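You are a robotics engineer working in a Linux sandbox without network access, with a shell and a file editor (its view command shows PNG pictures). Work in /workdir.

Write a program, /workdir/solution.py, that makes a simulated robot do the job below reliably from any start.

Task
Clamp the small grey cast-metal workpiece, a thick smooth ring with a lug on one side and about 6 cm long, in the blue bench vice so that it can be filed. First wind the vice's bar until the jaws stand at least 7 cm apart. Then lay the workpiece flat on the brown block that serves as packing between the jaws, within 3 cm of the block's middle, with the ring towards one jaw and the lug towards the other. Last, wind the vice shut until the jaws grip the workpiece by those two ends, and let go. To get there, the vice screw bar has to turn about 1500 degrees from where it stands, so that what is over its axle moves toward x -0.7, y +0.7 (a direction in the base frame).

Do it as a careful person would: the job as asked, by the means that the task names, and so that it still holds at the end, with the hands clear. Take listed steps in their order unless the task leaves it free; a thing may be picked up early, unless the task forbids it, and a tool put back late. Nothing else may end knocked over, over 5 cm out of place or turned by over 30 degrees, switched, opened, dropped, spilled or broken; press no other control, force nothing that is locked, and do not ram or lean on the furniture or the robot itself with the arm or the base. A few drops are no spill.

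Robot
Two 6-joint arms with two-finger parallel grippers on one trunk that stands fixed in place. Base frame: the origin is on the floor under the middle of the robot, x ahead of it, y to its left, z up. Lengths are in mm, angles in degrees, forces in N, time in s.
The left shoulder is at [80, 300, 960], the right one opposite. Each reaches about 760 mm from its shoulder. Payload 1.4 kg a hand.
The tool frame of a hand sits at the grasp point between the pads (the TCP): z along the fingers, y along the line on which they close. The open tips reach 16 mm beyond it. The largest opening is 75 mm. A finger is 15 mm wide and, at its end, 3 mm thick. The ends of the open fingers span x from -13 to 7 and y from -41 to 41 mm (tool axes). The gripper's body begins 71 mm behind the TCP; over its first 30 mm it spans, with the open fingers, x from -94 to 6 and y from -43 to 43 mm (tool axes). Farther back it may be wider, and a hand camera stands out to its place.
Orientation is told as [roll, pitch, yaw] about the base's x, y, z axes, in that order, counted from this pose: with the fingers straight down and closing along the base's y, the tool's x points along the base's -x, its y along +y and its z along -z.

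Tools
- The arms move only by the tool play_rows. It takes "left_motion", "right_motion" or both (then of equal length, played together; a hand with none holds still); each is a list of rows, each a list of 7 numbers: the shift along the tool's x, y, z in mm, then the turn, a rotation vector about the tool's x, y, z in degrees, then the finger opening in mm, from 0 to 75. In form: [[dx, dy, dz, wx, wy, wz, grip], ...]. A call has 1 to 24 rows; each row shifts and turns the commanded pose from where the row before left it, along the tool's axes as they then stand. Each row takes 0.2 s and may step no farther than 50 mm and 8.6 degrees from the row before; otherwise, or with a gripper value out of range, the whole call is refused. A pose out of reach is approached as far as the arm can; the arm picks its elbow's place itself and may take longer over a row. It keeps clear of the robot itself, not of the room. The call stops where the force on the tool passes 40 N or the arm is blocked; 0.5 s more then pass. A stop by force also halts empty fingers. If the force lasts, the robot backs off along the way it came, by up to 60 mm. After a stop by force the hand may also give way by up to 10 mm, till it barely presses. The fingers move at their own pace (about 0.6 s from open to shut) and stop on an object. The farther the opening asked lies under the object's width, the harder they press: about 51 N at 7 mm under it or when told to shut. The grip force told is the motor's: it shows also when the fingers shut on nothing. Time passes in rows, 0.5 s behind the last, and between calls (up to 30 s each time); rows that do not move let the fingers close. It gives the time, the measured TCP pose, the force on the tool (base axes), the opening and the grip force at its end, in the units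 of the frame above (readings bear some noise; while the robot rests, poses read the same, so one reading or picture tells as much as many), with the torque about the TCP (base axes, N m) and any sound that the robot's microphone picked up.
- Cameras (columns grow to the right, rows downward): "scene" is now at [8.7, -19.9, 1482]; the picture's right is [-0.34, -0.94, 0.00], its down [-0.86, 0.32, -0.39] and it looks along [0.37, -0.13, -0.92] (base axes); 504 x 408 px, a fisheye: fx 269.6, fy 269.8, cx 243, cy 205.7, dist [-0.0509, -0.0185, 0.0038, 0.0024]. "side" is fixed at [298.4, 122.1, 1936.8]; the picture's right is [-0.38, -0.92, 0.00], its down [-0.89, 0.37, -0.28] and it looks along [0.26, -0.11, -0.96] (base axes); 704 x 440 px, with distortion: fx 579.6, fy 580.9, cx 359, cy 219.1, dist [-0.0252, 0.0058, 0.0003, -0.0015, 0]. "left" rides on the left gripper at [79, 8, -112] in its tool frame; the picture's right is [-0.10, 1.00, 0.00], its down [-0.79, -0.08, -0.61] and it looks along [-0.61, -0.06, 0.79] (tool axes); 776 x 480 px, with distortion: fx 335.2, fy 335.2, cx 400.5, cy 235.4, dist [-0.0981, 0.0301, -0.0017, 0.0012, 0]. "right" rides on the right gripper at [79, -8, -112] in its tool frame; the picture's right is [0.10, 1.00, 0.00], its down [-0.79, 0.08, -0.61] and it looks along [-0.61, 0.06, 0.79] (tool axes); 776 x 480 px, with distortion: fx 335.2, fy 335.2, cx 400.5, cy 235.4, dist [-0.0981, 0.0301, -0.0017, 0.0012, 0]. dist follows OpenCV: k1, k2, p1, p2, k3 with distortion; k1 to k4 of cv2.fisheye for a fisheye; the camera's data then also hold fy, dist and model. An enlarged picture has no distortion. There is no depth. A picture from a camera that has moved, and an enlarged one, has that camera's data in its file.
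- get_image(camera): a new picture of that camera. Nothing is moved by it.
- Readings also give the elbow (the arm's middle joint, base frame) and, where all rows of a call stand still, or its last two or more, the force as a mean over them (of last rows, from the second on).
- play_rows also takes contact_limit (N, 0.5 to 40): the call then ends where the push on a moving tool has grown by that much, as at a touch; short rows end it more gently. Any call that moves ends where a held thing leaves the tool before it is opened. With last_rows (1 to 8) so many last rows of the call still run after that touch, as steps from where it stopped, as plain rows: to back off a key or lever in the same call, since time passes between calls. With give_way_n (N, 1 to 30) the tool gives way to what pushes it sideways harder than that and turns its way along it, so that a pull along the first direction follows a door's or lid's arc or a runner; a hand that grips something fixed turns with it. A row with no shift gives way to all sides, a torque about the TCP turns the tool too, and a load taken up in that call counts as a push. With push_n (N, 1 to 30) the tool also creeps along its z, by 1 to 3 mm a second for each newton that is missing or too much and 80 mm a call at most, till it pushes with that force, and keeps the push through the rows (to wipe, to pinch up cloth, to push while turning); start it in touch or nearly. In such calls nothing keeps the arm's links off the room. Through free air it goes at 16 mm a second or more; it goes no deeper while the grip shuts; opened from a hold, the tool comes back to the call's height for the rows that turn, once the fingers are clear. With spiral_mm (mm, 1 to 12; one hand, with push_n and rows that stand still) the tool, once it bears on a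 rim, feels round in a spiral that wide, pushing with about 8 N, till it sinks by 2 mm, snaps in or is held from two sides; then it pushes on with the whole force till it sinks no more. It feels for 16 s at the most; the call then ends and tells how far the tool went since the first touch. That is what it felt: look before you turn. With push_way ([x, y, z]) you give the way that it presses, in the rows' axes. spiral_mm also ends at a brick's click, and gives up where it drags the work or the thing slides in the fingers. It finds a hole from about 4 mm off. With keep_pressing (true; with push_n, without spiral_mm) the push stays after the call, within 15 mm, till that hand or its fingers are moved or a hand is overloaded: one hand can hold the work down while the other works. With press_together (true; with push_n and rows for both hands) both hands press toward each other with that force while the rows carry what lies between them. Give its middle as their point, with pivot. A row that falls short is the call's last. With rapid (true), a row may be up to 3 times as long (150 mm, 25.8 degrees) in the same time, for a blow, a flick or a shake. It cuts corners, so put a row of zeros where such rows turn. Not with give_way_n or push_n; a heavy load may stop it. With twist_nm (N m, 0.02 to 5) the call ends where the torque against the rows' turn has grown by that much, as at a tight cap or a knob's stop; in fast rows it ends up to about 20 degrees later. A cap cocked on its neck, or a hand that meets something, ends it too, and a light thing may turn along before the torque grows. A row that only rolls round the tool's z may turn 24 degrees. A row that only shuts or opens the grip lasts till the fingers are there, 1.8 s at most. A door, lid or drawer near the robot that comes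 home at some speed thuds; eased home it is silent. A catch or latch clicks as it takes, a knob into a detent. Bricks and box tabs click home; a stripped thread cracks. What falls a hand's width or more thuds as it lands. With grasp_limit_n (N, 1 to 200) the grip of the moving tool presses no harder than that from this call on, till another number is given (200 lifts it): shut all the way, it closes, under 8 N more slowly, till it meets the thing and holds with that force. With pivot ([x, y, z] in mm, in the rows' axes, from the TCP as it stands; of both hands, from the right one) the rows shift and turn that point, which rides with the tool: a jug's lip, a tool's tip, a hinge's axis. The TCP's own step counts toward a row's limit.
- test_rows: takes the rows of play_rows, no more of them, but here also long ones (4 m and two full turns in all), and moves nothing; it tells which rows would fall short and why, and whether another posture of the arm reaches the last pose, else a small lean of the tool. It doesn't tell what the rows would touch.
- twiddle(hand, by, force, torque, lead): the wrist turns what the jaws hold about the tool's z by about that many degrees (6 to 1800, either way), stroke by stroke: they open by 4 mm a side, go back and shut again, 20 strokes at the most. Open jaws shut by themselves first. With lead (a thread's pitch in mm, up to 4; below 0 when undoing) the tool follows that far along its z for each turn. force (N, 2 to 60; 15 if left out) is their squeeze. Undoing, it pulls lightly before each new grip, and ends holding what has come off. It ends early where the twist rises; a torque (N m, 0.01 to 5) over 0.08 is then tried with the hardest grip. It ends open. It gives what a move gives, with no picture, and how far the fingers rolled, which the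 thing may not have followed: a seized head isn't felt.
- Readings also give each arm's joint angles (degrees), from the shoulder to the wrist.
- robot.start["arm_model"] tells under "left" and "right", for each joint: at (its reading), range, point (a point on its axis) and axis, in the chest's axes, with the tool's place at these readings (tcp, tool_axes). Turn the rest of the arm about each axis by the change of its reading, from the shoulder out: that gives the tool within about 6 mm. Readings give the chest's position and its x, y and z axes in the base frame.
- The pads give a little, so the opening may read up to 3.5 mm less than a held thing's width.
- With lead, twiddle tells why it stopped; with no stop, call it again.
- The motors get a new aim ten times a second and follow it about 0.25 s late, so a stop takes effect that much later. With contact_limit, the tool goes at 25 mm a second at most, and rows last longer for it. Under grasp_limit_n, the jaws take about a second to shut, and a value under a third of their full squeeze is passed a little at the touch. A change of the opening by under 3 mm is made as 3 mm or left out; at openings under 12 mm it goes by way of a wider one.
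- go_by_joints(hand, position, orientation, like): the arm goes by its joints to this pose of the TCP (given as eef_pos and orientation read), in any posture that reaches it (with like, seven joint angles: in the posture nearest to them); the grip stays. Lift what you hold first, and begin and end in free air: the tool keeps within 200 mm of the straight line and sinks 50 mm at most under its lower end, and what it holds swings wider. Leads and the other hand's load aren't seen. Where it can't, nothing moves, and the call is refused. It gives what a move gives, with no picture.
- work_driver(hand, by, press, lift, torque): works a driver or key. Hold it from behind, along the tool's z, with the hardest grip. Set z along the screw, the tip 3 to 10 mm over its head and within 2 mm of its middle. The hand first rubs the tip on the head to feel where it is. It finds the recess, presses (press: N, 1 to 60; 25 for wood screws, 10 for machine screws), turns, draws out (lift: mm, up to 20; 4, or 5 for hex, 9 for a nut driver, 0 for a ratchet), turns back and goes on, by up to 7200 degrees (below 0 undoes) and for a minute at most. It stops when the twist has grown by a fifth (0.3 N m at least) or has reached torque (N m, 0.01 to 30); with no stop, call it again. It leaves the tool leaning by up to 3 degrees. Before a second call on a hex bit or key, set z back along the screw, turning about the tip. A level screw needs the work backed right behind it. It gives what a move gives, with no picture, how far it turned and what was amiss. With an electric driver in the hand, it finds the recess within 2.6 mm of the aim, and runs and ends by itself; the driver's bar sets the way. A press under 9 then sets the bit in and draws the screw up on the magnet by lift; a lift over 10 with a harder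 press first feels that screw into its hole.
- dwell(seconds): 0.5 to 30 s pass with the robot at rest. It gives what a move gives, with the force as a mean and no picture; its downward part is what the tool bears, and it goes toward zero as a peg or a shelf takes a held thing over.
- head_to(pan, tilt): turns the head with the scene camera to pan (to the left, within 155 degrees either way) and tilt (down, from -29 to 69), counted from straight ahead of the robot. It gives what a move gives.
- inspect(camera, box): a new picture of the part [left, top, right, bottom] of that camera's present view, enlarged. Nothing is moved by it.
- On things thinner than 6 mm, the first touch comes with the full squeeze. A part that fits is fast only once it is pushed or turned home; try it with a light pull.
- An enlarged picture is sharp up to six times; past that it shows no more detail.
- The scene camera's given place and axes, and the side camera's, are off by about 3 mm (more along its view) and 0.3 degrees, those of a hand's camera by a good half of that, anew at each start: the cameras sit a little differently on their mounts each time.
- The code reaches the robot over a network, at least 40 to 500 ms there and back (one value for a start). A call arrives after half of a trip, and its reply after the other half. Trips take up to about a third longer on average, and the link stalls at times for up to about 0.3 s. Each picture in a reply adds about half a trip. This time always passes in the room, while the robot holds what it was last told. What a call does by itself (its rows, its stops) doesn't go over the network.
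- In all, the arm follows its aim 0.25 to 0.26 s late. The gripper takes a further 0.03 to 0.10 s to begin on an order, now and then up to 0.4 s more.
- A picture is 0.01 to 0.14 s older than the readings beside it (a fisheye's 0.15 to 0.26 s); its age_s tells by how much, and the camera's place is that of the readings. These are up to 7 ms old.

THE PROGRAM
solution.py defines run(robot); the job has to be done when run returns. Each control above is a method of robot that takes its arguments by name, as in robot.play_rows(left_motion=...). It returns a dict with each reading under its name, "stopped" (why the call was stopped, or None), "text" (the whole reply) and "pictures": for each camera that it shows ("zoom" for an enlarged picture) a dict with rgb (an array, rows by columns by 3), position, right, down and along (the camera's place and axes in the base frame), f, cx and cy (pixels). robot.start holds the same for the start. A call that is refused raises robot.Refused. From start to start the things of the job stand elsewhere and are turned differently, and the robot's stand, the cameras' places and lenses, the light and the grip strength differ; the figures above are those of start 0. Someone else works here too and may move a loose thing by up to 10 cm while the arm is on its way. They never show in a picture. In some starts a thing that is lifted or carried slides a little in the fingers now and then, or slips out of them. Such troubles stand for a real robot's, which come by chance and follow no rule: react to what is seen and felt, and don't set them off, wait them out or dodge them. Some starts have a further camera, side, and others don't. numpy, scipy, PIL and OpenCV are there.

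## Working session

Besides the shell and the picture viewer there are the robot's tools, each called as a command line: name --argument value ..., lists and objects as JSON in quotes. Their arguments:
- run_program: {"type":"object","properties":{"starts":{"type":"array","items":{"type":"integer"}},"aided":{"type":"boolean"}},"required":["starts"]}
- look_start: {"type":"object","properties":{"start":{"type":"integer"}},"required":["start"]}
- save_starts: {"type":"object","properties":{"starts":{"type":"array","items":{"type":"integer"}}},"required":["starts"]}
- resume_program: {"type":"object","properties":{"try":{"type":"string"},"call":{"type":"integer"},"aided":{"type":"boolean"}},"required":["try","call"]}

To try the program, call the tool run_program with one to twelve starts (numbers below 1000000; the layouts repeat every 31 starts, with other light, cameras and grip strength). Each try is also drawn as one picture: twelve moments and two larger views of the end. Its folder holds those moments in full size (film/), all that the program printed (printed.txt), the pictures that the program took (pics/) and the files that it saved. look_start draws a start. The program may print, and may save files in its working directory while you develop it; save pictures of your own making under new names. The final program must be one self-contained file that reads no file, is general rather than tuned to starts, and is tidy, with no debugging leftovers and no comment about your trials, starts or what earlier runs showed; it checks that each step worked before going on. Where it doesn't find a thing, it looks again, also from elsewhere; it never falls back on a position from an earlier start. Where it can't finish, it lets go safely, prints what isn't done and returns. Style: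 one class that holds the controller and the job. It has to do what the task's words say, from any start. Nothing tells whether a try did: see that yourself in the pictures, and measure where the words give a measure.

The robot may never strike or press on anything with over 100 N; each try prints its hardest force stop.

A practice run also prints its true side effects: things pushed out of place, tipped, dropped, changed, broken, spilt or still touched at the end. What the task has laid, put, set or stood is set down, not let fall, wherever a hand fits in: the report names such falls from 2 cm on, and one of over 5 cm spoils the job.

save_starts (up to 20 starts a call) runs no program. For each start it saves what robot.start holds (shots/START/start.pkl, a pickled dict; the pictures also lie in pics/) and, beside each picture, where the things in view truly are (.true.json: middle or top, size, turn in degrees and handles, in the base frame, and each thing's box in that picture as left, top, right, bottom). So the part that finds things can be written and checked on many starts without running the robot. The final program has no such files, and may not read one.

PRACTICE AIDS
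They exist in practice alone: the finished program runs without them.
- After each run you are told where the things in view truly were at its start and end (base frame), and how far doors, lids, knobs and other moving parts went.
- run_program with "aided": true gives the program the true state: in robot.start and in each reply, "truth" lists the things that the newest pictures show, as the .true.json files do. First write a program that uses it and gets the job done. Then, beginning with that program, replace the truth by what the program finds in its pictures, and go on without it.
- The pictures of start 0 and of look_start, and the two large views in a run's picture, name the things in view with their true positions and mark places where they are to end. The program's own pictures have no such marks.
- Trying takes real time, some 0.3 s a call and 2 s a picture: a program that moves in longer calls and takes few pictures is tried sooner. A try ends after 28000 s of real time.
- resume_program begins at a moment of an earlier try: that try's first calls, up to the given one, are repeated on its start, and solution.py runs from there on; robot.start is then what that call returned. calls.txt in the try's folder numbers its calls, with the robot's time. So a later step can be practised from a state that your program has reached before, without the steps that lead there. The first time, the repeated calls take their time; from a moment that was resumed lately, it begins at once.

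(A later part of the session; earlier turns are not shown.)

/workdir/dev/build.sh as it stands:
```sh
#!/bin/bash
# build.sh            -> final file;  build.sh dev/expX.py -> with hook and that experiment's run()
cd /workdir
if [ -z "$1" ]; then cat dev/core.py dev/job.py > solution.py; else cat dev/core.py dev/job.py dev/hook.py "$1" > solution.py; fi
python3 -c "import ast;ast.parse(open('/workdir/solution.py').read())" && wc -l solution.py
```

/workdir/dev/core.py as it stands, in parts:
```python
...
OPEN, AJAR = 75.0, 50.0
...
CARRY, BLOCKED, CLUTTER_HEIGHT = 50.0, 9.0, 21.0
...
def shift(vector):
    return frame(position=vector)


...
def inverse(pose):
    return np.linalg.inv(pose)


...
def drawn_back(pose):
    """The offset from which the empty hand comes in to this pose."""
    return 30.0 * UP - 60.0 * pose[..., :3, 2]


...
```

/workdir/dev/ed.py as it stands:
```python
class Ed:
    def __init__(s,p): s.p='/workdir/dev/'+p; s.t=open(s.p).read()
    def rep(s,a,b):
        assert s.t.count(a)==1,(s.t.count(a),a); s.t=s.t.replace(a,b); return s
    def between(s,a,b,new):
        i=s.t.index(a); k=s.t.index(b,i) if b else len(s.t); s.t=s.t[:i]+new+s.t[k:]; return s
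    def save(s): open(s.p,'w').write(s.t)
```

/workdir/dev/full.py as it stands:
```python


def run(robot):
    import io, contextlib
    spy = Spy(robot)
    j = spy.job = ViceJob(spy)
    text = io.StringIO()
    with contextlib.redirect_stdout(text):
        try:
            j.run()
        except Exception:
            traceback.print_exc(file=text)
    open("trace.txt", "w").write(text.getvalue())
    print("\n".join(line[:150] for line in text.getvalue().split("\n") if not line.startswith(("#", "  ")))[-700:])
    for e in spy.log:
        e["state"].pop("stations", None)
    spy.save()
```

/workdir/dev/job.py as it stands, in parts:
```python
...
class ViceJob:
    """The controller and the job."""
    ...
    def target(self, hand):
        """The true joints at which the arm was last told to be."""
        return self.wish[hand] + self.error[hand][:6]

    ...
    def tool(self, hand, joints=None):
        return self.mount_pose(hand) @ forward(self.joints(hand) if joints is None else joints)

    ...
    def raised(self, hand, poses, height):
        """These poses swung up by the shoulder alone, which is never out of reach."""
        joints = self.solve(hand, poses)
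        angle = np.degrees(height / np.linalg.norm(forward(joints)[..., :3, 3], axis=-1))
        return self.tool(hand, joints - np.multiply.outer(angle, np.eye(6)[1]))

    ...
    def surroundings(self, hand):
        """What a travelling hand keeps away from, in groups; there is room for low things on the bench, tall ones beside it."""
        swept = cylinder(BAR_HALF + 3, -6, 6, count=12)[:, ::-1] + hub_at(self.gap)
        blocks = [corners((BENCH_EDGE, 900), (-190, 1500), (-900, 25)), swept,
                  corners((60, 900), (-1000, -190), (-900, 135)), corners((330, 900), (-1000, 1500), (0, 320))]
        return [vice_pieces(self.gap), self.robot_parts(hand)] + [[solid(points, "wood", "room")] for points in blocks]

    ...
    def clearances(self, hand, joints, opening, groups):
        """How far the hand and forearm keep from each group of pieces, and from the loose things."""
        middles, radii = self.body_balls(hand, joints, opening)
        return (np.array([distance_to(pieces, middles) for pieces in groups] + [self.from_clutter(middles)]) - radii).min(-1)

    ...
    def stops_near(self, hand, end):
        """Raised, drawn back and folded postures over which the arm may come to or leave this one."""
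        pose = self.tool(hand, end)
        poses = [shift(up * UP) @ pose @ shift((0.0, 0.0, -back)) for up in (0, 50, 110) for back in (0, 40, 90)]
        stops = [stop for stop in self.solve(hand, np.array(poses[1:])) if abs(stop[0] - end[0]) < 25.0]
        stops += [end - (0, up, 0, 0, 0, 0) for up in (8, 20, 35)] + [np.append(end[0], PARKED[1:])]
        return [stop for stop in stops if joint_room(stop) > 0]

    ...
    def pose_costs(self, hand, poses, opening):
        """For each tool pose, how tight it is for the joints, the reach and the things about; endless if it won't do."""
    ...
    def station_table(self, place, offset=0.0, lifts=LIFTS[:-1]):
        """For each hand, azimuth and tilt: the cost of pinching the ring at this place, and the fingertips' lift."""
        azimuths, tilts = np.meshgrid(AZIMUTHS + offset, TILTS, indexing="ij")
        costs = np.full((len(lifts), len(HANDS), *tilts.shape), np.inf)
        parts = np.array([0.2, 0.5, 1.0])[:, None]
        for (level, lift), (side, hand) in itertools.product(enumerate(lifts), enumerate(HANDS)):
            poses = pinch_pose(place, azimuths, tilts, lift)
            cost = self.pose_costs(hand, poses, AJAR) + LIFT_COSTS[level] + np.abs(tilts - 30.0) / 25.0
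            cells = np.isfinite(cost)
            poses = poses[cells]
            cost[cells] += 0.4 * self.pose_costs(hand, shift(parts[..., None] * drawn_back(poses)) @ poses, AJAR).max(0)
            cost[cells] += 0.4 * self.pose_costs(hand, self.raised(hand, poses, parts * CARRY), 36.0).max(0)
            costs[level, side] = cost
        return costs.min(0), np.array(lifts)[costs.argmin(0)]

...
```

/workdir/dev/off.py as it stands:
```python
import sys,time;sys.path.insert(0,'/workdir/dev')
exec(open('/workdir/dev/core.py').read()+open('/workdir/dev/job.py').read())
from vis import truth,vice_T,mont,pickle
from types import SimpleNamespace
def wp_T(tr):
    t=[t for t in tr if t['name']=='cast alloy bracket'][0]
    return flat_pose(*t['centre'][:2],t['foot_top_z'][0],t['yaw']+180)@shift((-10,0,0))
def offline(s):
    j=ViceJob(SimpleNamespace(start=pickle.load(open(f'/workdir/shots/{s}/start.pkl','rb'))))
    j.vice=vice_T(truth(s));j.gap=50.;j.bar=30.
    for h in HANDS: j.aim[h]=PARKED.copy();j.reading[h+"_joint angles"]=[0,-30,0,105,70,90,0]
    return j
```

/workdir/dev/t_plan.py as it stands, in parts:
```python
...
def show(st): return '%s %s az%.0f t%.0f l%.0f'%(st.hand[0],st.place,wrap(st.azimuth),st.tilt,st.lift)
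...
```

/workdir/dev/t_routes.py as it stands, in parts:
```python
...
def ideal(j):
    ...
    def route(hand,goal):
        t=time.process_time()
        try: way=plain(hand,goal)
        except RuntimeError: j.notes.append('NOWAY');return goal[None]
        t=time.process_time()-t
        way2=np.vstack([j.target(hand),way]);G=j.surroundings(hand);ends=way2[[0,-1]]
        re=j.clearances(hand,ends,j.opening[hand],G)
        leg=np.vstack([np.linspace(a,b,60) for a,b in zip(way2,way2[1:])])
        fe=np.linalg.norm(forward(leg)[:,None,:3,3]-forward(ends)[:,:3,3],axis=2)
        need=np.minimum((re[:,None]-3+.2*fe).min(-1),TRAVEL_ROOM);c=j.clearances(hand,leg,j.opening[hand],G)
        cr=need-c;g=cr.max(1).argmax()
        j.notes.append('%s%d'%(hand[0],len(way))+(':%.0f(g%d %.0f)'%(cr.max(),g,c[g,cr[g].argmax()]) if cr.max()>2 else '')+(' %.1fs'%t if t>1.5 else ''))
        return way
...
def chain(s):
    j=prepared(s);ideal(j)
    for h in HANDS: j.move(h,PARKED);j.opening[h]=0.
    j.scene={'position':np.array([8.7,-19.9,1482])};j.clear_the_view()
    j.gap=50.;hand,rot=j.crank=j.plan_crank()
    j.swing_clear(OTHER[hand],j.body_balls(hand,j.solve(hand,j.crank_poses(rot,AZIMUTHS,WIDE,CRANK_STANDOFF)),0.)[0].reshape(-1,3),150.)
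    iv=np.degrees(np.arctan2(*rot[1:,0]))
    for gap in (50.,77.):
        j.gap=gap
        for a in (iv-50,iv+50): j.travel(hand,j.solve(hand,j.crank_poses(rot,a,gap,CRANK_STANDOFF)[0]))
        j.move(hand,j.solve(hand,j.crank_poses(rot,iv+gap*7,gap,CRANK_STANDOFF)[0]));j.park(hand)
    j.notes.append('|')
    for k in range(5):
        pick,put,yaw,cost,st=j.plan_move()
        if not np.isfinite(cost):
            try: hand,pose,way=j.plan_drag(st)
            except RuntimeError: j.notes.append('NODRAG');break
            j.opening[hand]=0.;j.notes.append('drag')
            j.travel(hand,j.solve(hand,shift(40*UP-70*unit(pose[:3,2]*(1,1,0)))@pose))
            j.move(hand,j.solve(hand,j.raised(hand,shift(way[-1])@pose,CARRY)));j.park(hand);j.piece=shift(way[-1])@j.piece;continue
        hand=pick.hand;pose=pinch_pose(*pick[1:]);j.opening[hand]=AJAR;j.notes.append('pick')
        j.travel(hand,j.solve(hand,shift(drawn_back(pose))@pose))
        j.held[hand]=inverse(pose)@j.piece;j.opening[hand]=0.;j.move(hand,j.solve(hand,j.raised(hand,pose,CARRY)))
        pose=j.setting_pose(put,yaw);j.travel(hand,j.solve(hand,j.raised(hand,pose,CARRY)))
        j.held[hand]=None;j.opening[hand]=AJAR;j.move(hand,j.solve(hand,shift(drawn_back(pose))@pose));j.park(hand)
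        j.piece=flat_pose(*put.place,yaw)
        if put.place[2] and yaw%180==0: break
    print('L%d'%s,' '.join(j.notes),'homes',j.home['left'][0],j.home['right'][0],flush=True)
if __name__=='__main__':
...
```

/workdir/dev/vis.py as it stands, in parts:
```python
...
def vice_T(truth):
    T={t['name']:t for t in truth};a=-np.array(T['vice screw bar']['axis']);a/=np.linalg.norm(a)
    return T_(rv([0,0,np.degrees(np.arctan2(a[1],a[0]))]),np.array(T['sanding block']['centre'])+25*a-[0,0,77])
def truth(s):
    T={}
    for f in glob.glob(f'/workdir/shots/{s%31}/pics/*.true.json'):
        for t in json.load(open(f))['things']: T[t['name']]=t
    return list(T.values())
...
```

```bash
cd /workdir/dev; export OMP_NUM_THREADS=1; cat > /tmp/t21.py <<'E'
from t_routes import *
import t_routes
plain=ViceJob.route
def route(j,hand,goal):
    way=plain(j,hand,goal)
    w=np.vstack([j.target(hand),way]);G=j.surroundings(hand)
    c=[j.clearances(hand,np.linspace(a,b,40),j.opening[hand],G) for a,b in zip(w,w[1:])]
    if hand=='right' and min(x[0].min() for x in c)<25:
        print(w);print('tcp',j.tool(hand,w)[:,:3,3]);print('ends',j.clearances(hand,w[[0,-1]],j.opening[hand],G).T)
        print(c[-1][0])
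        for st in j.stops_near(hand,goal):
            print(st,j.clearances(hand,np.linspace(st,goal,20),j.opening[hand],G).min(1),j.clearances(hand,np.linspace(w[0],st,60),j.opening[hand],G).min(1))
    return way
ViceJob.route=route
chain(21)
E
PYTHONPATH=. python3 /tmp/t21.py
```

```text
Traceback (most recent call last):
  File "/tmp/t21.py", line 1, in <module>
    from t_routes import *
  File "/workdir/dev/t_routes.py", line 1, in <module>
    from t_plan import *
  File "/workdir/dev/t_plan.py", line 1, in <module>
    from off import *
  File "/workdir/dev/off.py", line 2, in <module>
    exec(open('/workdir/dev/core.py').read()+open('/workdir/dev/job.py').read())
    ~~~~^^^^^^^^^^^^^^^^^^^^^^^^^^^^^^^^^^^^^^^^^^^^^^^^^^^^^^^^^^^^^^^^^^^^^^^^
  File "<string>", line 12, in <module>
ModuleNotFoundError: No module named 'cv2'
```

```bash
cd /workdir/dev; export OMP_NUM_THREADS=1; cp /tmp/t21.py t21.py; python3 t21.py
```

```text
[[-40. -30. 105.  70.   0.   0.]
 [ 33.  54.  22.  49.  -5.  -3.]
 [ 33.  45.  64.  17.  -5.  -3.]]
tcp [[-326. -315.  220.]
 [  31.  174.  192.]
 [  33.  175.   83.]]
ends [[191. 126. 265. 241. 306. 576. 491.]
 [  4. 169.  46.  55. 185. 246.  60.]]
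[51. 49. 46. 44. 41. 39. 36. 34. 31. 29. 26. 23. 20. 18. 15. 12.  9.  7.  4.  2. -0. -2. -2. -3. -3. -3. -3. -3. -3. -4. -4. -4. -4. -5. -5. -6. -5. -2.  1.  4.]
[33. 36. 74. 15. -5. -3.] [-16. 155.  46.  30. 181. 246.  60.] [-18. 126.  69.  22.  58. 264.  96.]
[32. 26. 83. 17. -5. -4.] [-18. 124.  46.  -2. 177. 246.  60.] [  6. 126.  98.  -2.  76. 297. 144.]
[33. 45. 52. 28. -5. -3.] [ -8. 169.  46.  55. 185. 245.  60.] [ -6. 126.  94.  46.  64. 238. 106.]
[33. 36. 62. 27. -5. -3.] [-17. 154.  46.  30. 181. 246.  60.] [ 16. 126. 117.  29.  66. 266. 138.]
[32. 26. 72. 28. -5. -4.] [-20. 125.  46.  19. 177. 246.  60.] [ 44. 126. 146.  40.  81. 299. 183.]
[33. 54. 22. 49. -5. -3.] [ -6. 167.  46.  55. 185. 238.  60.] [ 51. 126. 153.  62. 105. 238. 162.]
[33. 41. 39. 45. -5. -3.] [-11. 163.  46.  45. 180. 246.  60.] [ 76. 126. 177.  75. 107. 266. 194.]
[32. 30. 51. 44. -5. -4.] [-14. 137.  46.  36. 181. 246.  60.] [104. 126. 206. 100. 115. 300. 235.]
[33. 37. 64. 17. -5. -3.] [ -8. 158.  46.  53. 181. 246.  60.] [  7. 126. 109.  44.  74. 255. 140.]
[33. 25. 64. 17. -5. -3.] [ -8. 123.  46.  50. 182. 246.  60.] [102. 125. 203.  99. 130. 290. 269.]
[33. 10. 64. 17. -5. -3.] [ -8. 124.  46.  50. 182. 246.  60.] [160. 126. 217. 189. 171. 344. 409.]
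[ 33. -30. 105.  70.   0.   0.] [-16. 125.  46.  12. 178. 246.  60.] [150. 126. 241. 117. 281. 551. 431.]
[[34. 59. 45. 17. -4. -3.]
 [34. 24. 45. 17. -4. -3.]
 [32. 28. 67. 59. 47. 63.]]
tcp [[ 74. 208.  67.]
 [-14. 149. 451.]
 [-37. -13. 162.]]
ends [[ 15. 176.  13.  55. 196. 217.  36.]
 [ 12. 130. 107.  46. 124. 323. 264.]]
[201. 200. 199. 199. 193. 187. 181. 175. 170. 164. 159. 154. 149. 145. 140. 135. 131. 126. 122. 118. 113. 107.  99.  92.  85.  78.  71.  65.  58.  52.  47.  41.  36.  31.  26.  21.  17.  14.  11.
  12.]
[36. 28. 61. 69. 48. 68.] [ 12. 124. 107.  45. 124. 323. 264.] [-10. 124.  13.  29. 142. 217.  36.]
[41. 30. 49. 84. 50. 76.] [ 12. 123. 107.  42. 124. 323. 264.] [  9. 123.  13.  35. 167. 217.  35.]
[32. 32. 48. 73. 47. 63.] [ 11. 130. 107.  46. 124. 321. 264.] [-11. 145.  13.  32. 140. 217.  36.]
[36. 35. 36. 86. 48. 68.] [ 12. 130. 107.  46. 124. 323. 264.] [  3. 148.  13.  36. 161. 217.  36.]
[32. 20. 67. 59. 47. 63.] [ 12. 126. 107.  46. 124. 323. 264.] [ -1. 125.  13.  31. 135. 217.  36.]
[32.  8. 67. 59. 47. 63.] [ 12. 125. 107.  46. 124. 323. 264.] [ 15. 125.  13.  40. 142. 217.  36.]
[32. -7. 67. 59. 47. 63.] [ 12. 125. 107.  46. 124. 323. 264.] [ 15. 124.  13.  49. 182. 217.  36.]
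[ 32. -30. 105.  70.   0.   0.] [ 12. 126. 107.  34. 124. 323. 264.] [ -9. 124.  13.  29. 175. 217.  36.]
L21 r1 l2 l2 l2 l2 l2 l3 | drag l1 l1 pick r2:14(g0 -2) r2:11(g0 24) r1 homes 0.0 -40.0
```

```bash
cd /workdir/dev; export OMP_NUM_THREADS=1; cat > e6.py <<'E'
from ed import Ed
e=Ed('job.py')
e.rep('''            cost[cells] += 0.4 * self.pose_costs(hand, shift(parts[..., None] * drawn_back(poses)) @ poses, AJAR).max(0)
''','''            way_in = shift(parts[..., None] * drawn_back(poses)) @ poses
            way_in = np.concatenate([way_in, self.raised(hand, way_in[-1], parts * CARRY)])
            cost[cells] += 0.4 * self.pose_costs(hand, way_in, AJAR).max(0)
''')
e.save()
t=Ed('t_routes.py')
t.rep("j.notes.append('pick')","j.notes.append('[%s>%s %.0f]'%(show(pick),show(put),cost))")
t.rep("        j.notes.append('%s%d'%(hand[0],len(way))+","        j.notes.append('%s%d'%(hand[0],len(way))+('e%.0f'%re[0,1] if re[0,1]<15 else '')+")
t.rep("' '.join(j.notes)","' '.join(' '.join(j.notes).split('|')[1].split())")
t.save()
E
python3 e6.py; timeout 570 python3 t_routes.py | sed 's/\. / /g; s/\.\]/]/g; s/homes.*//'
```

```text
L0 [l [168 100 0] az-46 t50 l4>l [ 62 172 0] az-120 t50 l4 53] l1 l2 l1 [r [ 62 172 0] az10 t69 l4>r [-28 0 92] az-10 t59 l9 32] r3:5(g3 30) r3e11:7(g0 28) r1 
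L1 [l [ 27 142 0] az-74 t45 l4>l [-48 14 92] az0 t45 l4 25] l1 l3e6 l1 
L2 [r [165 80 0] az105 t50 l4>r [ 70 140 0] az120 t55 l4 55] r2 r2e14 r1 [l [ 70 140 0] az-30 t63 l4>l [-28 0 92] az10 t50 l4 26] l1 l2e12 l1 
L3 [r [ 55 121 0] az-23 t55 l4>r [-48 0 92] az-10 t45 l9 40] r2 r3e10 r1 
L4 drag l1 l1 [l [ 58 196 0] az18 t50 l4>l [-28 0 92] az-30 t50 l9 28] l1 l2e11 l1 
L5 drag l1 l1 drag l1 l1 [l [ 26 200 0] az32 t55 l4>l [-28 14 92] az-30 t55 l9 42] l1 l3e11 l1 
L6 [l [ 35 180 0] az-72 t55 l4>l [ 22 172 0] az20 t55 l4 57] l1 l2 l1 [r [ 22 172 0] az0 t55 l4>r [-48 0 92] az0 t45 l4 27] r2 r2e11 r1 
L7 [l [148 83 0] az-29 t50 l4>l [ 46 188 0] az-40 t50 l4 64] l1e15 l2 l1 [r [ 46 188 0] az0 t63 l4>r [-48 14 92] az0 t50 l9 39] r2 r3e13 r1 
L8 [l [106 199 0] az-41 t55 l4>l [ 72 182 0] az10 t55 l4 63] l1 l2 l1 [l [ 72 182 0] az-40 t50 l4>l [-48 14 92] az0 t50 l9 35] l1 l3e8 l1 
L9 [l [ 70 154 0] az3 t50 l4>l [-28 0 92] az-30 t50 l9 28] l1 l2e11 l1 
L10 [r [ 61 193 0] az17 t59 l4>r [-28 0 92] az10 t50 l4 28] r2 r3e12 r1 
L11 [l [ 64 147 0] az-8 t50 l4>l [ 72 182 0] az-30 t50 l4 53] l1 l2 l1 [l [ 72 182 0] az0 t50 l4>l [-48 14 92] az0 t50 l9 35] l1 l3e8 l1 
L12 [r [ 76 147 0] az6 t45 l4>r [-28 0 92] az-20 t38 l4 22] r2 r2e12:3(g0 27) r1 
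L13 [l [139 185 0] az39 t30 l4>l [-28 0 92] az-20 t30 l4 19] l1 l2e10 l1 
L14 [l [141 162 0] az-26 t50 l4>l [ 70 156 0] az-10 t50 l4 39] l1 l2 l1 [l [ 70 156 0] az-50 t50 l4>l [-28 0 92] az-10 t50 l4 21] l1 l3e11 l1 
L15 [l [176 136 0] az12 t45 l4>l [-28 0 92] az-40 t45 l4 27] l1 l3e11 l1 
L16 drag l1 l1 [l [ 58 176 0] az-49 t63 l4>l [ 58 176 0] az10 t63 l4 49] l1 l2 l1 [r [ 58 176 0] az0 t55 l4>r [-28 0 92] az30 t45 l4 28] r2 r2e12 r1 
L17 drag l1 l1 [l [166 143 0] az-52 t55 l4>l [ 56 158 0] az-20 t55 l4 62] l1 l2 l1 [r [ 56 158 0] az-20 t69 l4>r [-28 14 92] az0 t63 l9 40] r2 r3e11 r1 
L18 [l [ 94 201 0] az-8 t59 l4>l [-48 14 92] az-10 t55 l14 63] l1 l3e14 l1 
L19 [l [205 164 0] az-39 t30 l4>l [-28 0 92] az-20 t30 l4 19] l1 l3e10 l1 
L20 drag r2 r2 [r [ 22 204 0] az35 t50 l4>r [-28 0 92] az-30 t45 l4 25] r2 r3e12:10(g0 25) r1 
L21 drag l1 l1 [l [ 24 202 0] az39 t50 l4>l [-28 14 92] az-40 t45 l4 32] l1e12 l3e11:5(g0 30) l1 
L22 [l [ 87 129 0] az-49 t50 l4>l [-28 14 92] az-10 t50 l4 25] l1 l3e10 l1 
L23 drag l1 l1 [l [ 46 194 0] az25 t45 l4>l [-48 0 92] az0 t45 l4 24] l1 l2e6 l1 
L24 [l [113 131 0] az-17 t63 l4>l [ 56 158 0] az-40 t63 l4 64] l1 l1 l1 [r [ 56 158 0] az0 t69 l4>r [-28 14 92] az0 t63 l9 40] r2 r3e11:4(g0 30) r1 
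L25 [l [143 218 0] az-24 t55 l4>l [-48 14 92] az0 t50 l9 45] l1 l3e8 l1 
L26 [l [114 249 0] az-30 t55 l4>l [ 54 172 0] az10 t55 l4 50] l1 l2 l1 [r [ 54 172 0] az20 t55 l4>r [-48 0 92] az0 t45 l4 28] r2 r2e11:7(g0 28) r1 
L27 [l [ 56 151 0] az7 t69 l4>l [ 38 156 0] az-20 t69 l4 53] l1e8 l2 l1 [r [ 38 156 0] az10 t66 l4>r [-28 0 92] az0 t55 l4 28] r2e4 r4e11:5(g3 30) r1 
L28 [r [145 132 0] az95 t50 l4>r [110 140 0] az100 t50 l4 83] r1 r2 r1 [l [110 140 0] az0 t59 l4>l [ 58 160 0] az-30 t66 l4 54] l1e9 l2 l1 [l [ 58 160 0] az20 t45 l4>l [-48 0 92] az0 t38 l4 24] l1e11 l2e9:4(g0 31) l1 
L29 drag l1 l1 [l [ 76 210 0] az-8 t50 l4>l [-48 14 92] az0 t50 l9 35] l1 l3e8 l1 
L30 [l [ 76 133 0] az-43 t59 l4>l [ 38 164 0] az10 t59 l4 61] l1 l2 l1 [r [ 38 164 0] az-10 t55 l4>r [-28 0 92] az30 t45 l4 27] r2 r2e12 r1 
```

```bash
cd /workdir/dev; export OMP_NUM_THREADS=1; cat > t_moved.py <<'E'
from off import *
import glob
n=0
for f in sorted(glob.glob('/workdir/runs/0*/trace.txt')):
    s=int(f.split('start')[1].split('/')[0].split('_')[0]);T=open(f).read()
    if 'find_vice' not in T: continue
    l=[x for x in T.split('\n') if 'find_workpiece' in x]
    if not l: continue
    v=[float(x) for x in re.findall(r'-?\d+\.\d*',l[0].split('find_workpiece:')[1])]
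    p=inverse(vice_T(truth(s%31)))@wp_T(truth(s%31));n+=1
    d=np.hypot(v[0]-p[0,3],v[1]-p[1,3])
    if d>5: print(f,v[:4],p[:2,3].round(),round(d))
print(n,'runs')
E
python3 t_moved.py; grep -l "has been moved\|not where it was\|slipped\|left the tool\|held thing" ../runs/0*/trace.txt ../runs/0*/printed.txt
```

```text
88 runs
../runs/029_start204/trace.txt
../runs/030_start204/trace.txt
../runs/033_start400/trace.txt
../runs/029_start204/printed.txt
../runs/030_start204/printed.txt
../runs/033_start400/printed.txt
```

```bash
cd /workdir/dev; ./build.sh /workdir/dev/full.py
```

```text
1704 solution.py
```

run_program --starts '[400,412,413,414,415,416,417,418,419,420,421,422]'

```text
start 400: the program ran to its end; ended at 280 s after 184 calls; force stops 6, the hardest at 44 N; side effects: none; picture: runs/034_start400/film.png
truly, at the start (base frame, mm): vice screw bar middle [392.0, 4.0, 914.0], turned to 3000.0 degrees (shut 0.0, open 200.0); cast alloy bracket middle [684.0, -92.0, 877.0], turned 180.0 degrees; sanding block middle [461.0, -65.0, 945.0], turned -135.0 degrees; red sorting tray middle [354.0, -523.0, 978.0], turned -135.0 degrees; vice jaw middle [445.0, -49.0, 938.0], slid to 50.0 (shut 0.0, open 80.0); yellow sorting tray middle [258.0, -619.0, 978.0], turned -131.0 degrees; axle nut middle [670.0, 62.0, 878.0], turned -45.0 degrees; front wheel axle middle [735.0, 127.0, 878.0], turned -45.0 degrees; degreaser spray bottle middle [502.0, -658.0, 1072.0], turned -135.0 degrees; rusty exhaust hanger middle [799.0, -233.0, 885.0], turned -60.0 degrees; top tool cabinet drawer middle [203.0, -670.0, 863.0], slid to 0.0 (shut 0.0, open 375.0); greasy drive sprocket middle [778.0, 85.0, 873.0], turned -135.0 degrees; bench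 grinder switch middle [831.0, -364.0, 896.0], turned to -7.0 degrees (shut -7.0, open 7.0); second tool cabinet drawer middle [203.0, -670.0, 755.0], slid to 0.0 (shut 0.0, open 375.0); degreaser spray bottle trigger middle [524.0, -636.0, 1140.0], turned to -0.0 degrees (shut 0.0, open 20.0)
truly, at the end (base frame, mm): vice screw bar middle [375.0, 21.0, 914.0], turned to 4480.6 degrees (shut 0.0, open 200.0); cast alloy bracket middle [403.0, -241.0, 877.0], turned 53.0 degrees; sanding block middle [444.0, -48.0, 945.0], turned -135.0 degrees; red sorting tray middle [354.0, -523.0, 978.0], turned -135.0 degrees; yellow sorting tray middle [258.0, -619.0, 978.0], turned -131.0 degrees; vice jaw middle [428.0, -32.0, 938.0], slid to 74.7 (shut 0.0, open 80.0); degreaser spray bottle trigger middle [524.0, -636.0, 1140.0], turned to -0.0 degrees (shut 0.0, open 20.0); degreaser spray bottle middle [502.0, -658.0, 1072.0], turned -135.0 degrees; top tool cabinet drawer middle [203.0, -670.0, 863.0], slid to 0.0 (shut 0.0, open 375.0); green sorting tray middle [163.0, -714.0, 978.0], turned -127.0 degrees
truly, parts that move: vice screw bar turns from 0 (shut) to 200 (open) degrees: 3000 at the start, 3000 to 4485 on the way, 4480.6 at the end; vice jaw slides from 0 (shut) to 80 (open) mm: 50 at the start, 50 to 74.7 on the way, 74.7 at the end; top tool cabinet drawer slides from 0 (shut) to 375 (open) mm: 0 at the start, 0 to 0 on the way, 0 at the end; bench grinder switch turns from -7 (shut) to 7 (open) degrees: -7 at the start, -7 to -7 on the way, -7 at the end; second tool cabinet drawer slides from 0 (shut) to 375 (open) mm: 0 at the start, 0 to 0 on the way, 0 at the end; degreaser spray bottle trigger turns from 0 (shut) to 20 (open) degrees: -0 at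 the start, -0 to -0 on the way, -0 at the end; kitchen scale tare button slides from 0 (shut) to 2 (open) mm: -0 at the start, -0 to -0 on the way, -0 at the end; bench grinder wheels turns from 0 (shut) to 180 (open) degrees: 0 at the start, 0 to 0 on the way, 0 at the end
N (the readings are from 
Trouble while laying the workpiece on the block: stopped in row 3 (right hand): the force on the tool passed its limit at 42 N (the readings are from 
Trouble while laying the workpiece on the block: stopped in row 3 (right hand): the force on the tool passed its limit at 44 N (the readings are from 
Trouble while laying the workpiece on the block: stopped in row 3 (right hand): the force on the tool passed its limit at 44 N (the readings are from 
Trouble while laying the workpiece on the block: stopped in row 3 (right hand): the force on the tool passed its limit at 43 N (the readings are from 
Not done: laying the workpiece on the block, and what comes after it.

start 412: the program ran to its end; ended at 234 s after 132 calls; force stops 0; side effects: none; picture: runs/034_start412/film.png
truly, at the start (base frame, mm): vice screw bar middle [475.0, -70.0, 914.0], turned to 3000.0 degrees (shut 0.0, open 200.0); cast alloy bracket middle [659.0, 79.0, 877.0], turned 33.0 degrees; sanding block middle [572.0, -70.0, 945.0], turned -90.0 degrees; front wheel axle middle [630.0, 259.0, 878.0], turned 0.0 degrees; axle nut middle [630.0, 167.0, 878.0], turned 0.0 degrees; vice jaw middle [550.0, -70.0, 938.0], slid to 50.0 (shut 0.0, open 80.0); greasy drive sprocket middle [690.0, 260.0, 873.0], turned -90.0 degrees
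truly, at the end (base frame, mm): vice screw bar middle [466.0, -70.0, 914.0], turned to 3533.0 degrees (shut 0.0, open 200.0); cast alloy bracket middle [569.0, -65.0, 969.0], turned 0.0 degrees; sanding block middle [563.0, -70.0, 945.0], turned -90.0 degrees; front wheel axle middle [630.0, 259.0, 878.0], turned 0.0 degrees; axle nut middle [630.0, 167.0, 878.0], turned 0.0 degrees; vice jaw middle [541.0, -70.0, 938.0], slid to 58.9 (shut 0.0, open 80.0)
truly, parts that move: vice screw bar turns from 0 (shut) to 200 (open) degrees: 3000 at the start, 3000 to 4484.7 on the way, 3533 at the end; vice jaw slides from 0 (shut) to 80 (open) mm: 50 at the start, 50 to 74.7 on the way, 58.9 at the end; kitchen scale tare button slides from 0 (shut) to 2 (open) mm: -0 at the start, -0 to -0 on the way, -0 at the end; bench grinder switch turns from -7 (shut) to 7 (open) degrees: -7 at the start, -7 to -7 on the way, -7 at the end
The workpiece is clamped in the vice.

start 413: the program ran to its end; ended at 212 s after 117 calls; force stops 0; side effects: none; picture: runs/034_start413/film.png
truly, at the start (base frame, mm): vice screw bar middle [475.0, -120.0, 914.0], turned to 3000.0 degrees (shut 0.0, open 200.0); cast alloy bracket middle [648.0, 72.0, 877.0], turned 7.0 degrees; sanding block middle [572.0, -120.0, 945.0], turned -90.0 degrees; vice jaw middle [550.0, -120.0, 938.0], slid to 50.0 (shut 0.0, open 80.0); front wheel axle middle [630.0, 209.0, 878.0], turned 0.0 degrees; axle nut middle [630.0, 117.0, 878.0], turned 0.0 degrees; greasy drive sprocket middle [690.0, 210.0, 873.0], turned -90.0 degrees
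truly, at the end (base frame, mm): vice screw bar middle [466.0, -120.0, 914.0], turned to 3532.4 degrees (shut 0.0, open 200.0); cast alloy bracket middle [569.0, -123.0, 969.0], turned 0.0 degrees; sanding block middle [563.0, -120.0, 945.0], turned -90.0 degrees; front wheel axle middle [630.0, 209.0, 878.0], turned 0.0 degrees; vice jaw middle [541.0, -120.0, 938.0], slid to 58.9 (shut 0.0, open 80.0)
truly, parts that move: vice screw bar turns from 0 (shut) to 200 (open) degrees: 3000 at the start, 3000 to 4484.3 on the way, 3532.4 at the end; vice jaw slides from 0 (shut) to 80 (open) mm: 50 at the start, 50 to 74.7 on the way, 58.9 at the end; kitchen scale tare button slides from 0 (shut) to 2 (open) mm: -0 at the start, -0 to -0 on the way, -0 at the end; bench grinder switch turns from -7 (shut) to 7 (open) degrees: -7 at the start, -7 to -7 on the way, -7 at the end
The workpiece is clamped in the vice.

start 414: the program ran to its end; ended at 219 s after 149 calls; force stops 0; side effects: none; picture: runs/034_start414/film.png
truly, at the start (base frame, mm): vice screw bar middle [475.0, -70.0, 914.0], turned to 3000.0 degrees (shut 0.0, open 200.0); cast alloy bracket middle [670.0, 81.0, 877.0], turned -158.0 degrees; sanding block middle [572.0, -70.0, 945.0], turned -90.0 degrees; front wheel axle middle [630.0, 259.0, 878.0], turned 0.0 degrees; axle nut middle [630.0, 167.0, 878.0], turned 0.0 degrees; vice jaw middle [550.0, -70.0, 938.0], slid to 50.0 (shut 0.0, open 80.0); greasy drive sprocket middle [690.0, 260.0, 873.0], turned -90.0 degrees
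truly, at the end (base frame, mm): vice screw bar middle [466.0, -70.0, 914.0], turned to 3533.5 degrees (shut 0.0, open 200.0); cast alloy bracket middle [568.0, -57.0, 969.0], turned -180.0 degrees; sanding block middle [563.0, -70.0, 945.0], turned -90.0 degrees; front wheel axle middle [630.0, 259.0, 878.0], turned 0.0 degrees; vice jaw middle [541.0, -70.0, 938.0], slid to 58.9 (shut 0.0, open 80.0); axle nut middle [630.0, 167.0, 878.0], turned 0.0 degrees
truly, parts that move: vice screw bar turns from 0 (shut) to 200 (open) degrees: 3000 at the start, 3000 to 4483.7 on the way, 3533.5 at the end; vice jaw slides from 0 (shut) to 80 (open) mm: 50 at the start, 50 to 74.7 on the way, 58.9 at the end; kitchen scale tare button slides from 0 (shut) to 2 (open) mm: -0 at the start, -0 to -0 on the way, -0 at the end; bench grinder switch turns from -7 (shut) to 7 (open) degrees: -7 at the start, -7 to -7 on the way, -7 at the end
The workpiece is clamped in the vice.

start 415: the program ran to its end; ended at 174 s after 116 calls; force stops 0; side effects: none; picture: runs/034_start415/film.png
truly, at the start (base frame, mm): vice screw bar middle [425.0, -170.0, 914.0], turned to 3000.0 degrees (shut 0.0, open 200.0); cast alloy bracket middle [614.0, -27.0, 877.0], turned 26.0 degrees; sanding block middle [522.0, -170.0, 945.0], turned -90.0 degrees; vice jaw middle [500.0, -170.0, 938.0], slid to 50.0 (shut 0.0, open 80.0); front wheel axle middle [580.0, 159.0, 878.0], turned 0.0 degrees; greasy drive sprocket middle [640.0, 160.0, 873.0], turned -90.0 degrees; axle nut middle [580.0, 67.0, 878.0], turned 0.0 degrees; kitchen scale tare button middle [794.0, 115.0, 887.0], slid to -0.0 (shut 0.0, open 2.0)
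truly, at the end (base frame, mm): vice screw bar middle [416.0, -170.0, 914.0], turned to 3532.6 degrees (shut 0.0, open 200.0); cast alloy bracket middle [519.0, -170.0, 969.0], turned 0.0 degrees; sanding block middle [513.0, -170.0, 945.0], turned -90.0 degrees; front wheel axle middle [580.0, 159.0, 878.0], turned 0.0 degrees; axle nut middle [580.0, 67.0, 878.0], turned 0.0 degrees; vice jaw middle [491.0, -170.0, 938.0], slid to 58.9 (shut 0.0, open 80.0)
truly, parts that move: vice screw bar turns from 0 (shut) to 200 (open) degrees: 3000 at the start, 3000 to 4491.7 on the way, 3532.6 at the end; vice jaw slides from 0 (shut) to 80 (open) mm: 50 at the start, 50 to 74.9 on the way, 58.9 at the end; kitchen scale tare button slides from 0 (shut) to 2 (open) mm: -0 at the start, -0 to -0 on the way, -0 at the end; bench grinder switch turns from -7 (shut) to 7 (open) degrees: -7 at the start, -7 to -7 on the way, -7 at the end
The workpiece is clamped in the vice.

start 416: the program ran to its end; ended at 216 s after 114 calls; force stops 0; side effects: none; picture: runs/034_start416/film.png
truly, at the start (base frame, mm): vice screw bar middle [421.0, 251.0, 914.0], turned to 3000.0 degrees (shut 0.0, open 200.0); cast alloy bracket middle [477.0, 557.0, 877.0], turned 104.0 degrees; sanding block middle [489.0, 320.0, 945.0], turned -45.0 degrees; front wheel axle middle [298.0, 593.0, 878.0], turned 45.0 degrees; axle nut middle [363.0, 528.0, 878.0], turned 45.0 degrees; greasy drive sprocket middle [339.0, 636.0, 873.0], turned -45.0 degrees; kitchen scale tare button middle [480.0, 713.0, 887.0], slid to -0.0 (shut 0.0, open 2.0); vice jaw middle [473.0, 304.0, 938.0], slid to 50.0 (shut 0.0, open 80.0); left steel cupboard door middle [298.0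, -705.0, 920.0], turned to 0.0 degrees (shut 0.0, open 105.0); kitchen scale middle [502.0, 813.0, 877.0], turned -45.0 degrees
truly, at the end (base frame, mm): vice screw bar middle [414.0, 245.0, 914.0], turned to 3532.1 degrees (shut 0.0, open 200.0); cast alloy bracket middle [489.0, 315.0, 969.0], turned 45.0 degrees; sanding block middle [483.0, 313.0, 945.0], turned -45.0 degrees; front wheel axle middle [298.0, 593.0, 878.0], turned 45.0 degrees; axle nut middle [363.0, 528.0, 878.0], turned 45.0 degrees; greasy drive sprocket middle [339.0, 636.0, 873.0], turned -45.0 degrees; vice jaw middle [467.0, 297.0, 938.0], slid to 58.9 (shut 0.0, open 80.0); kitchen scale tare button middle [480.0, 713.0, 887.0], slid to -0.0 (shut 0.0, open 2.0)
truly, parts that move: vice screw bar turns from 0 (shut) to 200 (open) degrees: 3000 at the start, 3000 to 4496.9 on the way, 3532.1 at the end; kitchen scale tare button slides from 0 (shut) to 2 (open) mm: -0 at the start, -0 to -0 on the way, -0 at the end; vice jaw slides from 0 (shut) to 80 (open) mm: 50 at the start, 50 to 74.9 on the way, 58.9 at the end; left steel cupboard door turns from 0 (shut) to 105 (open) degrees: 0 at the start, 0 to 0 on the way, 0 at the end; bench grinder switch turns from -7 (shut) to 7 (open) degrees: -7 at the start, -7 to -7 on the way, -7 at the end; bench grinder wheels turns from 0 (shut) to 180 (open) degrees: 0 at the start, 0 to 0 on the way, 0 at the end
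The workpiece is clamped in the vice.

start 417: the program ran to its end; ended at 209 s after 147 calls; force stops 0; side effects: none; picture: runs/034_start417/film.png
truly, at the start (base frame, mm): vice screw bar middle [425.0, -70.0, 914.0], turned to 3000.0 degrees (shut 0.0, open 200.0); cast alloy bracket middle [682.0, 100.0, 877.0], turned -56.0 degrees; sanding block middle [522.0, -70.0, 945.0], turned -90.0 degrees; front wheel axle middle [580.0, 259.0, 878.0], turned 0.0 degrees; axle nut middle [580.0, 167.0, 878.0], turned 0.0 degrees; greasy drive sprocket middle [640.0, 260.0, 873.0], turned -90.0 degrees; vice jaw middle [500.0, -70.0, 938.0], slid to 50.0 (shut 0.0, open 80.0); kitchen scale tare button middle [794.0, 215.0, 887.0], slid to -0.0 (shut 0.0, open 2.0); red sorting tray middle [770.0, -470.0, 978.0], turned -90.0 degrees
truly, at the end (base frame, mm): vice screw bar middle [416.0, -70.0, 914.0], turned to 3532.8 degrees (shut 0.0, open 200.0); cast alloy bracket middle [519.0, -65.0, 969.0], turned 0.0 degrees; sanding block middle [513.0, -70.0, 945.0], turned -90.0 degrees; front wheel axle middle [580.0, 259.0, 878.0], turned 0.0 degrees; axle nut middle [580.0, 167.0, 878.0], turned 0.0 degrees; greasy drive sprocket middle [640.0, 260.0, 873.0], turned -90.0 degrees; vice jaw middle [491.0, -70.0, 938.0], slid to 58.9 (shut 0.0, open 80.0)
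truly, parts that move: vice screw bar turns from 0 (shut) to 200 (open) degrees: 3000 at the start, 3000 to 4487.7 on the way, 3532.8 at the end; vice jaw slides from 0 (shut) to 80 (open) mm: 50 at the start, 50 to 74.8 on the way, 58.9 at the end; kitchen scale tare button slides from 0 (shut) to 2 (open) mm: -0 at the start, -0 to -0 on the way, -0 at the end; bench grinder switch turns from -7 (shut) to 7 (open) degrees: -7 at the start, -7 to -7 on the way, -7 at the end; bench grinder wheels turns from 0 (shut) to 180 (open) degrees: 0 at the start, 0 to 0 on the way, 0 at the end
The workpiece is clamped in the vice.

start 418: the program ran to its end; ended at 216 s after 137 calls; force stops 1, the hardest at 46 N; side effects: none; picture: runs/034_start418/film.png
truly, at the start (base frame, mm): vice screw bar middle [421.0, 180.0, 914.0], turned to 3000.0 degrees (shut 0.0, open 200.0); cast alloy bracket middle [536.0, 477.0, 877.0], turned 97.0 degrees; sanding block middle [489.0, 249.0, 945.0], turned -45.0 degrees; axle nut middle [363.0, 457.0, 878.0], turned 45.0 degrees; vice jaw middle [473.0, 233.0, 938.0], slid to 50.0 (shut 0.0, open 80.0); front wheel axle middle [298.0, 523.0, 878.0], turned 45.0 degrees; greasy drive sprocket middle [339.0, 566.0, 873.0], turned -45.0 degrees; kitchen scale tare button middle [480.0, 643.0, 887.0], slid to -0.0 (shut 0.0, open 2.0)
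truly, at the end (base frame, mm): vice screw bar middle [414.0, 174.0, 914.0], turned to 3532.5 degrees (shut 0.0, open 200.0); cast alloy bracket middle [490.0, 243.0, 969.0], turned 45.0 degrees; sanding block middle [483.0, 242.0, 945.0], turned -45.0 degrees; front wheel axle middle [298.0, 523.0, 878.0], turned 45.0 degrees; axle nut middle [363.0, 457.0, 878.0], turned 45.0 degrees; greasy drive sprocket middle [339.0, 566.0, 873.0], turned -45.0 degrees; kitchen scale tare button middle [480.0, 643.0, 887.0], slid to -0.0 (shut 0.0, open 2.0); vice jaw middle [467.0, 227.0, 938.0], slid to 58.9 (shut 0.0, open 80.0)
truly, parts that move: vice screw bar turns from 0 (shut) to 200 (open) degrees: 3000 at the start, 3000 to 4508.8 on the way, 3532.5 at the end; vice jaw slides from 0 (shut) to 80 (open) mm: 50 at the start, 50 to 75.1 on the way, 58.9 at the end; kitchen scale tare button slides from 0 (shut) to 2 (open) mm: -0 at the start, -0 to -0 on the way, -0 at the end; bench grinder switch turns from -7 (shut) to 7 (open) degrees: -7 at the start, -7 to -7 on the way, -7 at the end; bench grinder wheels turns from 0 (shut) to 180 (open) degrees: 0 at the start, 0 to 0 on the way, 0 at the end
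Trouble while winding the vice open: stopped in row 7 (right hand): the force on the tool passed its limit at 46 N (the readings are from after the st
The workpiece is clamped in the vice.

start 419: the program ran to its end; ended at 316 s after 194 calls; force stops 0; side effects: none; picture: runs/034_start419/film.png
truly, at the start (base frame, mm): vice screw bar middle [475.0, -170.0, 914.0], turned to 3000.0 degrees (shut 0.0, open 200.0); cast alloy bracket middle [715.0, 73.0, 877.0], turned -89.0 degrees; sanding block middle [572.0, -170.0, 945.0], turned -90.0 degrees; vice jaw middle [550.0, -170.0, 938.0], slid to 50.0 (shut 0.0, open 80.0); front wheel axle middle [630.0, 159.0, 878.0], turned 0.0 degrees; greasy drive sprocket middle [690.0, 160.0, 873.0], turned -90.0 degrees; axle nut middle [630.0, 67.0, 878.0], turned 0.0 degrees
truly, at the end (base frame, mm): vice screw bar middle [466.0, -170.0, 914.0], turned to 3532.8 degrees (shut 0.0, open 200.0); cast alloy bracket middle [569.0, -171.0, 969.0], turned 0.0 degrees; sanding block middle [563.0, -170.0, 945.0], turned -90.0 degrees
truly, parts that move: vice screw bar turns from 0 (shut) to 200 (open) degrees: 3000 at the start, 3000 to 4488.4 on the way, 3532.8 at the end; vice jaw slides from 0 (shut) to 80 (open) mm: 50 at the start, 50 to 74.8 on the way, 58.9 at the end; kitchen scale tare button slides from 0 (shut) to 2 (open) mm: -0 at the start, -0 to -0 on the way, -0 at the end; bench grinder switch turns from -7 (shut) to 7 (open) degrees: -7 at the start, -7 to -7 on the way, -7 at the end
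Trouble while laying the workpiece on the block: the workpiece is not where it was seen
Trouble while laying the workpiece on the block: the workpiece is not where it was seen
Trouble while laying the workpiece on the block: the workpiece is not where it was seen
The workpiece is clamped in the vice.

start 420: the program ran to its end; ended at 286 s after 167 calls; force stops 0; side effects: none; picture: runs/034_start420/film.png
truly, at the start (base frame, mm): vice screw bar middle [633.0, -103.0, 914.0], turned to 3000.0 degrees (shut 0.0, open 200.0); cast alloy bracket middle [755.0, 211.0, 877.0], turned -7.0 degrees; sanding block middle [701.0, -34.0, 945.0], turned -45.0 degrees; front wheel axle middle [510.0, 240.0, 878.0], turned 45.0 degrees; greasy drive sprocket middle [552.0, 283.0, 873.0], turned -45.0 degrees; axle nut middle [575.0, 175.0, 878.0], turned 45.0 degrees; kitchen scale tare button middle [692.0, 360.0, 887.0], slid to -0.0 (shut 0.0, open 2.0); round engine cover middle [536.0, 627.0, 877.0], turned -25.0 degrees; kitchen scale middle [714.0, 460.0, 877.0], turned -45.0 degrees; vice jaw middle [686.0, -50.0, 938.0], slid to 50.0 (shut 0.0, open 80.0)
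truly, at the end (base frame, mm): vice screw bar middle [626.0, -109.0, 914.0], turned to 3533.0 degrees (shut 0.0, open 200.0); cast alloy bracket middle [698.0, -35.0, 969.0], turned 45.0 degrees; sanding block middle [695.0, -40.0, 945.0], turned -45.0 degrees; front wheel axle middle [510.0, 240.0, 878.0], turned 45.0 degrees; greasy drive sprocket middle [552.0, 283.0, 873.0], turned -45.0 degrees; axle nut middle [575.0, 175.0, 878.0], turned 45.0 degrees; round engine cover middle [536.0, 627.0, 877.0], turned -25.0 degrees
truly, parts that move: vice screw bar turns from 0 (shut) to 200 (open) degrees: 3000 at the start, 3000 to 4489.7 on the way, 3533 at the end; kitchen scale tare button slides from 0 (shut) to 2 (open) mm: -0 at the start, -0 to -0 on the way, -0 at the end; vice jaw slides from 0 (shut) to 80 (open) mm: 50 at the start, 50 to 74.8 on the way, 58.9 at the end; bench grinder switch turns from -7 (shut) to 7 (open) degrees: -7 at the start, -7 to -7 on the way, -7 at the end; bench grinder wheels turns from 0 (shut) to 180 (open) degrees: 0 at the start, 0 to 0 on the way, 0 at the end
The workpiece is clamped in the vice.

start 421: the program ran to its end; ended at 1039 s after 659 calls; force stops 0; side effects: none; picture: runs/034_start421/film.png
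truly, at the start (base frame, mm): vice screw bar middle [525.0, -70.0, 914.0], turned to 3000.0 degrees (shut 0.0, open 200.0); cast alloy bracket middle [751.0, 131.0, 877.0], turned -178.0 degrees; sanding block middle [622.0, -70.0, 945.0], turned -90.0 degrees; front wheel axle middle [680.0, 259.0, 878.0], turned 0.0 degrees; vice jaw middle [600.0, -70.0, 938.0], slid to 50.0 (shut 0.0, open 80.0); axle nut middle [680.0, 167.0, 878.0], turned 0.0 degrees; greasy drive sprocket middle [740.0, 260.0, 873.0], turned -90.0 degrees
truly, at the end (base frame, mm): vice screw bar middle [500.0, -70.0, 914.0], turned to 4485.7 degrees (shut 0.0, open 200.0); cast alloy bracket middle [607.0, -57.0, 969.0], turned 180.0 degrees; sanding block middle [597.0, -69.0, 945.0], turned -90.0 degrees; vice jaw middle [575.0, -70.0, 938.0], slid to 74.8 (shut 0.0, open 80.0)
truly, parts that move: vice screw bar turns from 0 (shut) to 200 (open) degrees: 3000 at the start, 3000 to 4485.7 on the way, 4485.7 at the end; vice jaw slides from 0 (shut) to 80 (open) mm: 50 at the start, 50 to 74.8 on the way, 74.8 at the end; kitchen scale tare button slides from 0 (shut) to 2 (open) mm: -0 at the start, -0 to -0 on the way, -0 at the end; bench grinder switch turns from -7 (shut) to 7 (open) degrees: -7 at the start, -7 to -7 on the way, -7 at the end
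Not done: laying the workpiece on the block, and what comes after it.

start 422: the program ran to its end; ended at 212 s after 110 calls; force stops 0; side effects: none; picture: runs/034_start422/film.png
truly, at the start (base frame, mm): vice screw bar middle [421.0, 180.0, 914.0], turned to 3000.0 degrees (shut 0.0, open 200.0); cast alloy bracket middle [527.0, 523.0, 877.0], turned 26.0 degrees; sanding block middle [489.0, 249.0, 945.0], turned -45.0 degrees; axle nut middle [363.0, 457.0, 878.0], turned 45.0 degrees; vice jaw middle [473.0, 233.0, 938.0], slid to 50.0 (shut 0.0, open 80.0); front wheel axle middle [298.0, 523.0, 878.0], turned 45.0 degrees; greasy drive sprocket middle [339.0, 566.0, 873.0], turned -45.0 degrees; kitchen scale tare button middle [480.0, 643.0, 887.0], slid to -0.0 (shut 0.0, open 2.0)
truly, at the end (base frame, mm): vice screw bar middle [414.0, 174.0, 914.0], turned to 3532.6 degrees (shut 0.0, open 200.0); cast alloy bracket middle [487.0, 246.0, 969.0], turned 45.0 degrees; sanding block middle [483.0, 243.0, 945.0], turned -45.0 degrees; front wheel axle middle [298.0, 523.0, 878.0], turned 45.0 degrees; axle nut middle [363.0, 457.0, 878.0], turned 45.0 degrees; greasy drive sprocket middle [339.0, 566.0, 873.0], turned -45.0 degrees; kitchen scale tare button middle [480.0, 643.0, 887.0], slid to -0.0 (shut 0.0, open 2.0); vice jaw middle [467.0, 227.0, 938.0], slid to 58.9 (shut 0.0, open 80.0)
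truly, parts that move: vice screw bar turns from 0 (shut) to 200 (open) degrees: 3000 at the start, 3000 to 4503 on the way, 3532.6 at the end; vice jaw slides from 0 (shut) to 80 (open) mm: 50 at the start, 50 to 75 on the way, 58.9 at the end; kitchen scale tare button slides from 0 (shut) to 2 (open) mm: -0 at the start, -0 to -0 on the way, -0 at the end; bench grinder switch turns from -7 (shut) to 7 (open) degrees: -7 at the start, -7 to -7 on the way, -7 at the end; bench grinder wheels turns from 0 (shut) to 180 (open) degrees: 0 at the start, 0 to 0 on the way, 0 at the end
The workpiece is clamped in the vice.
```

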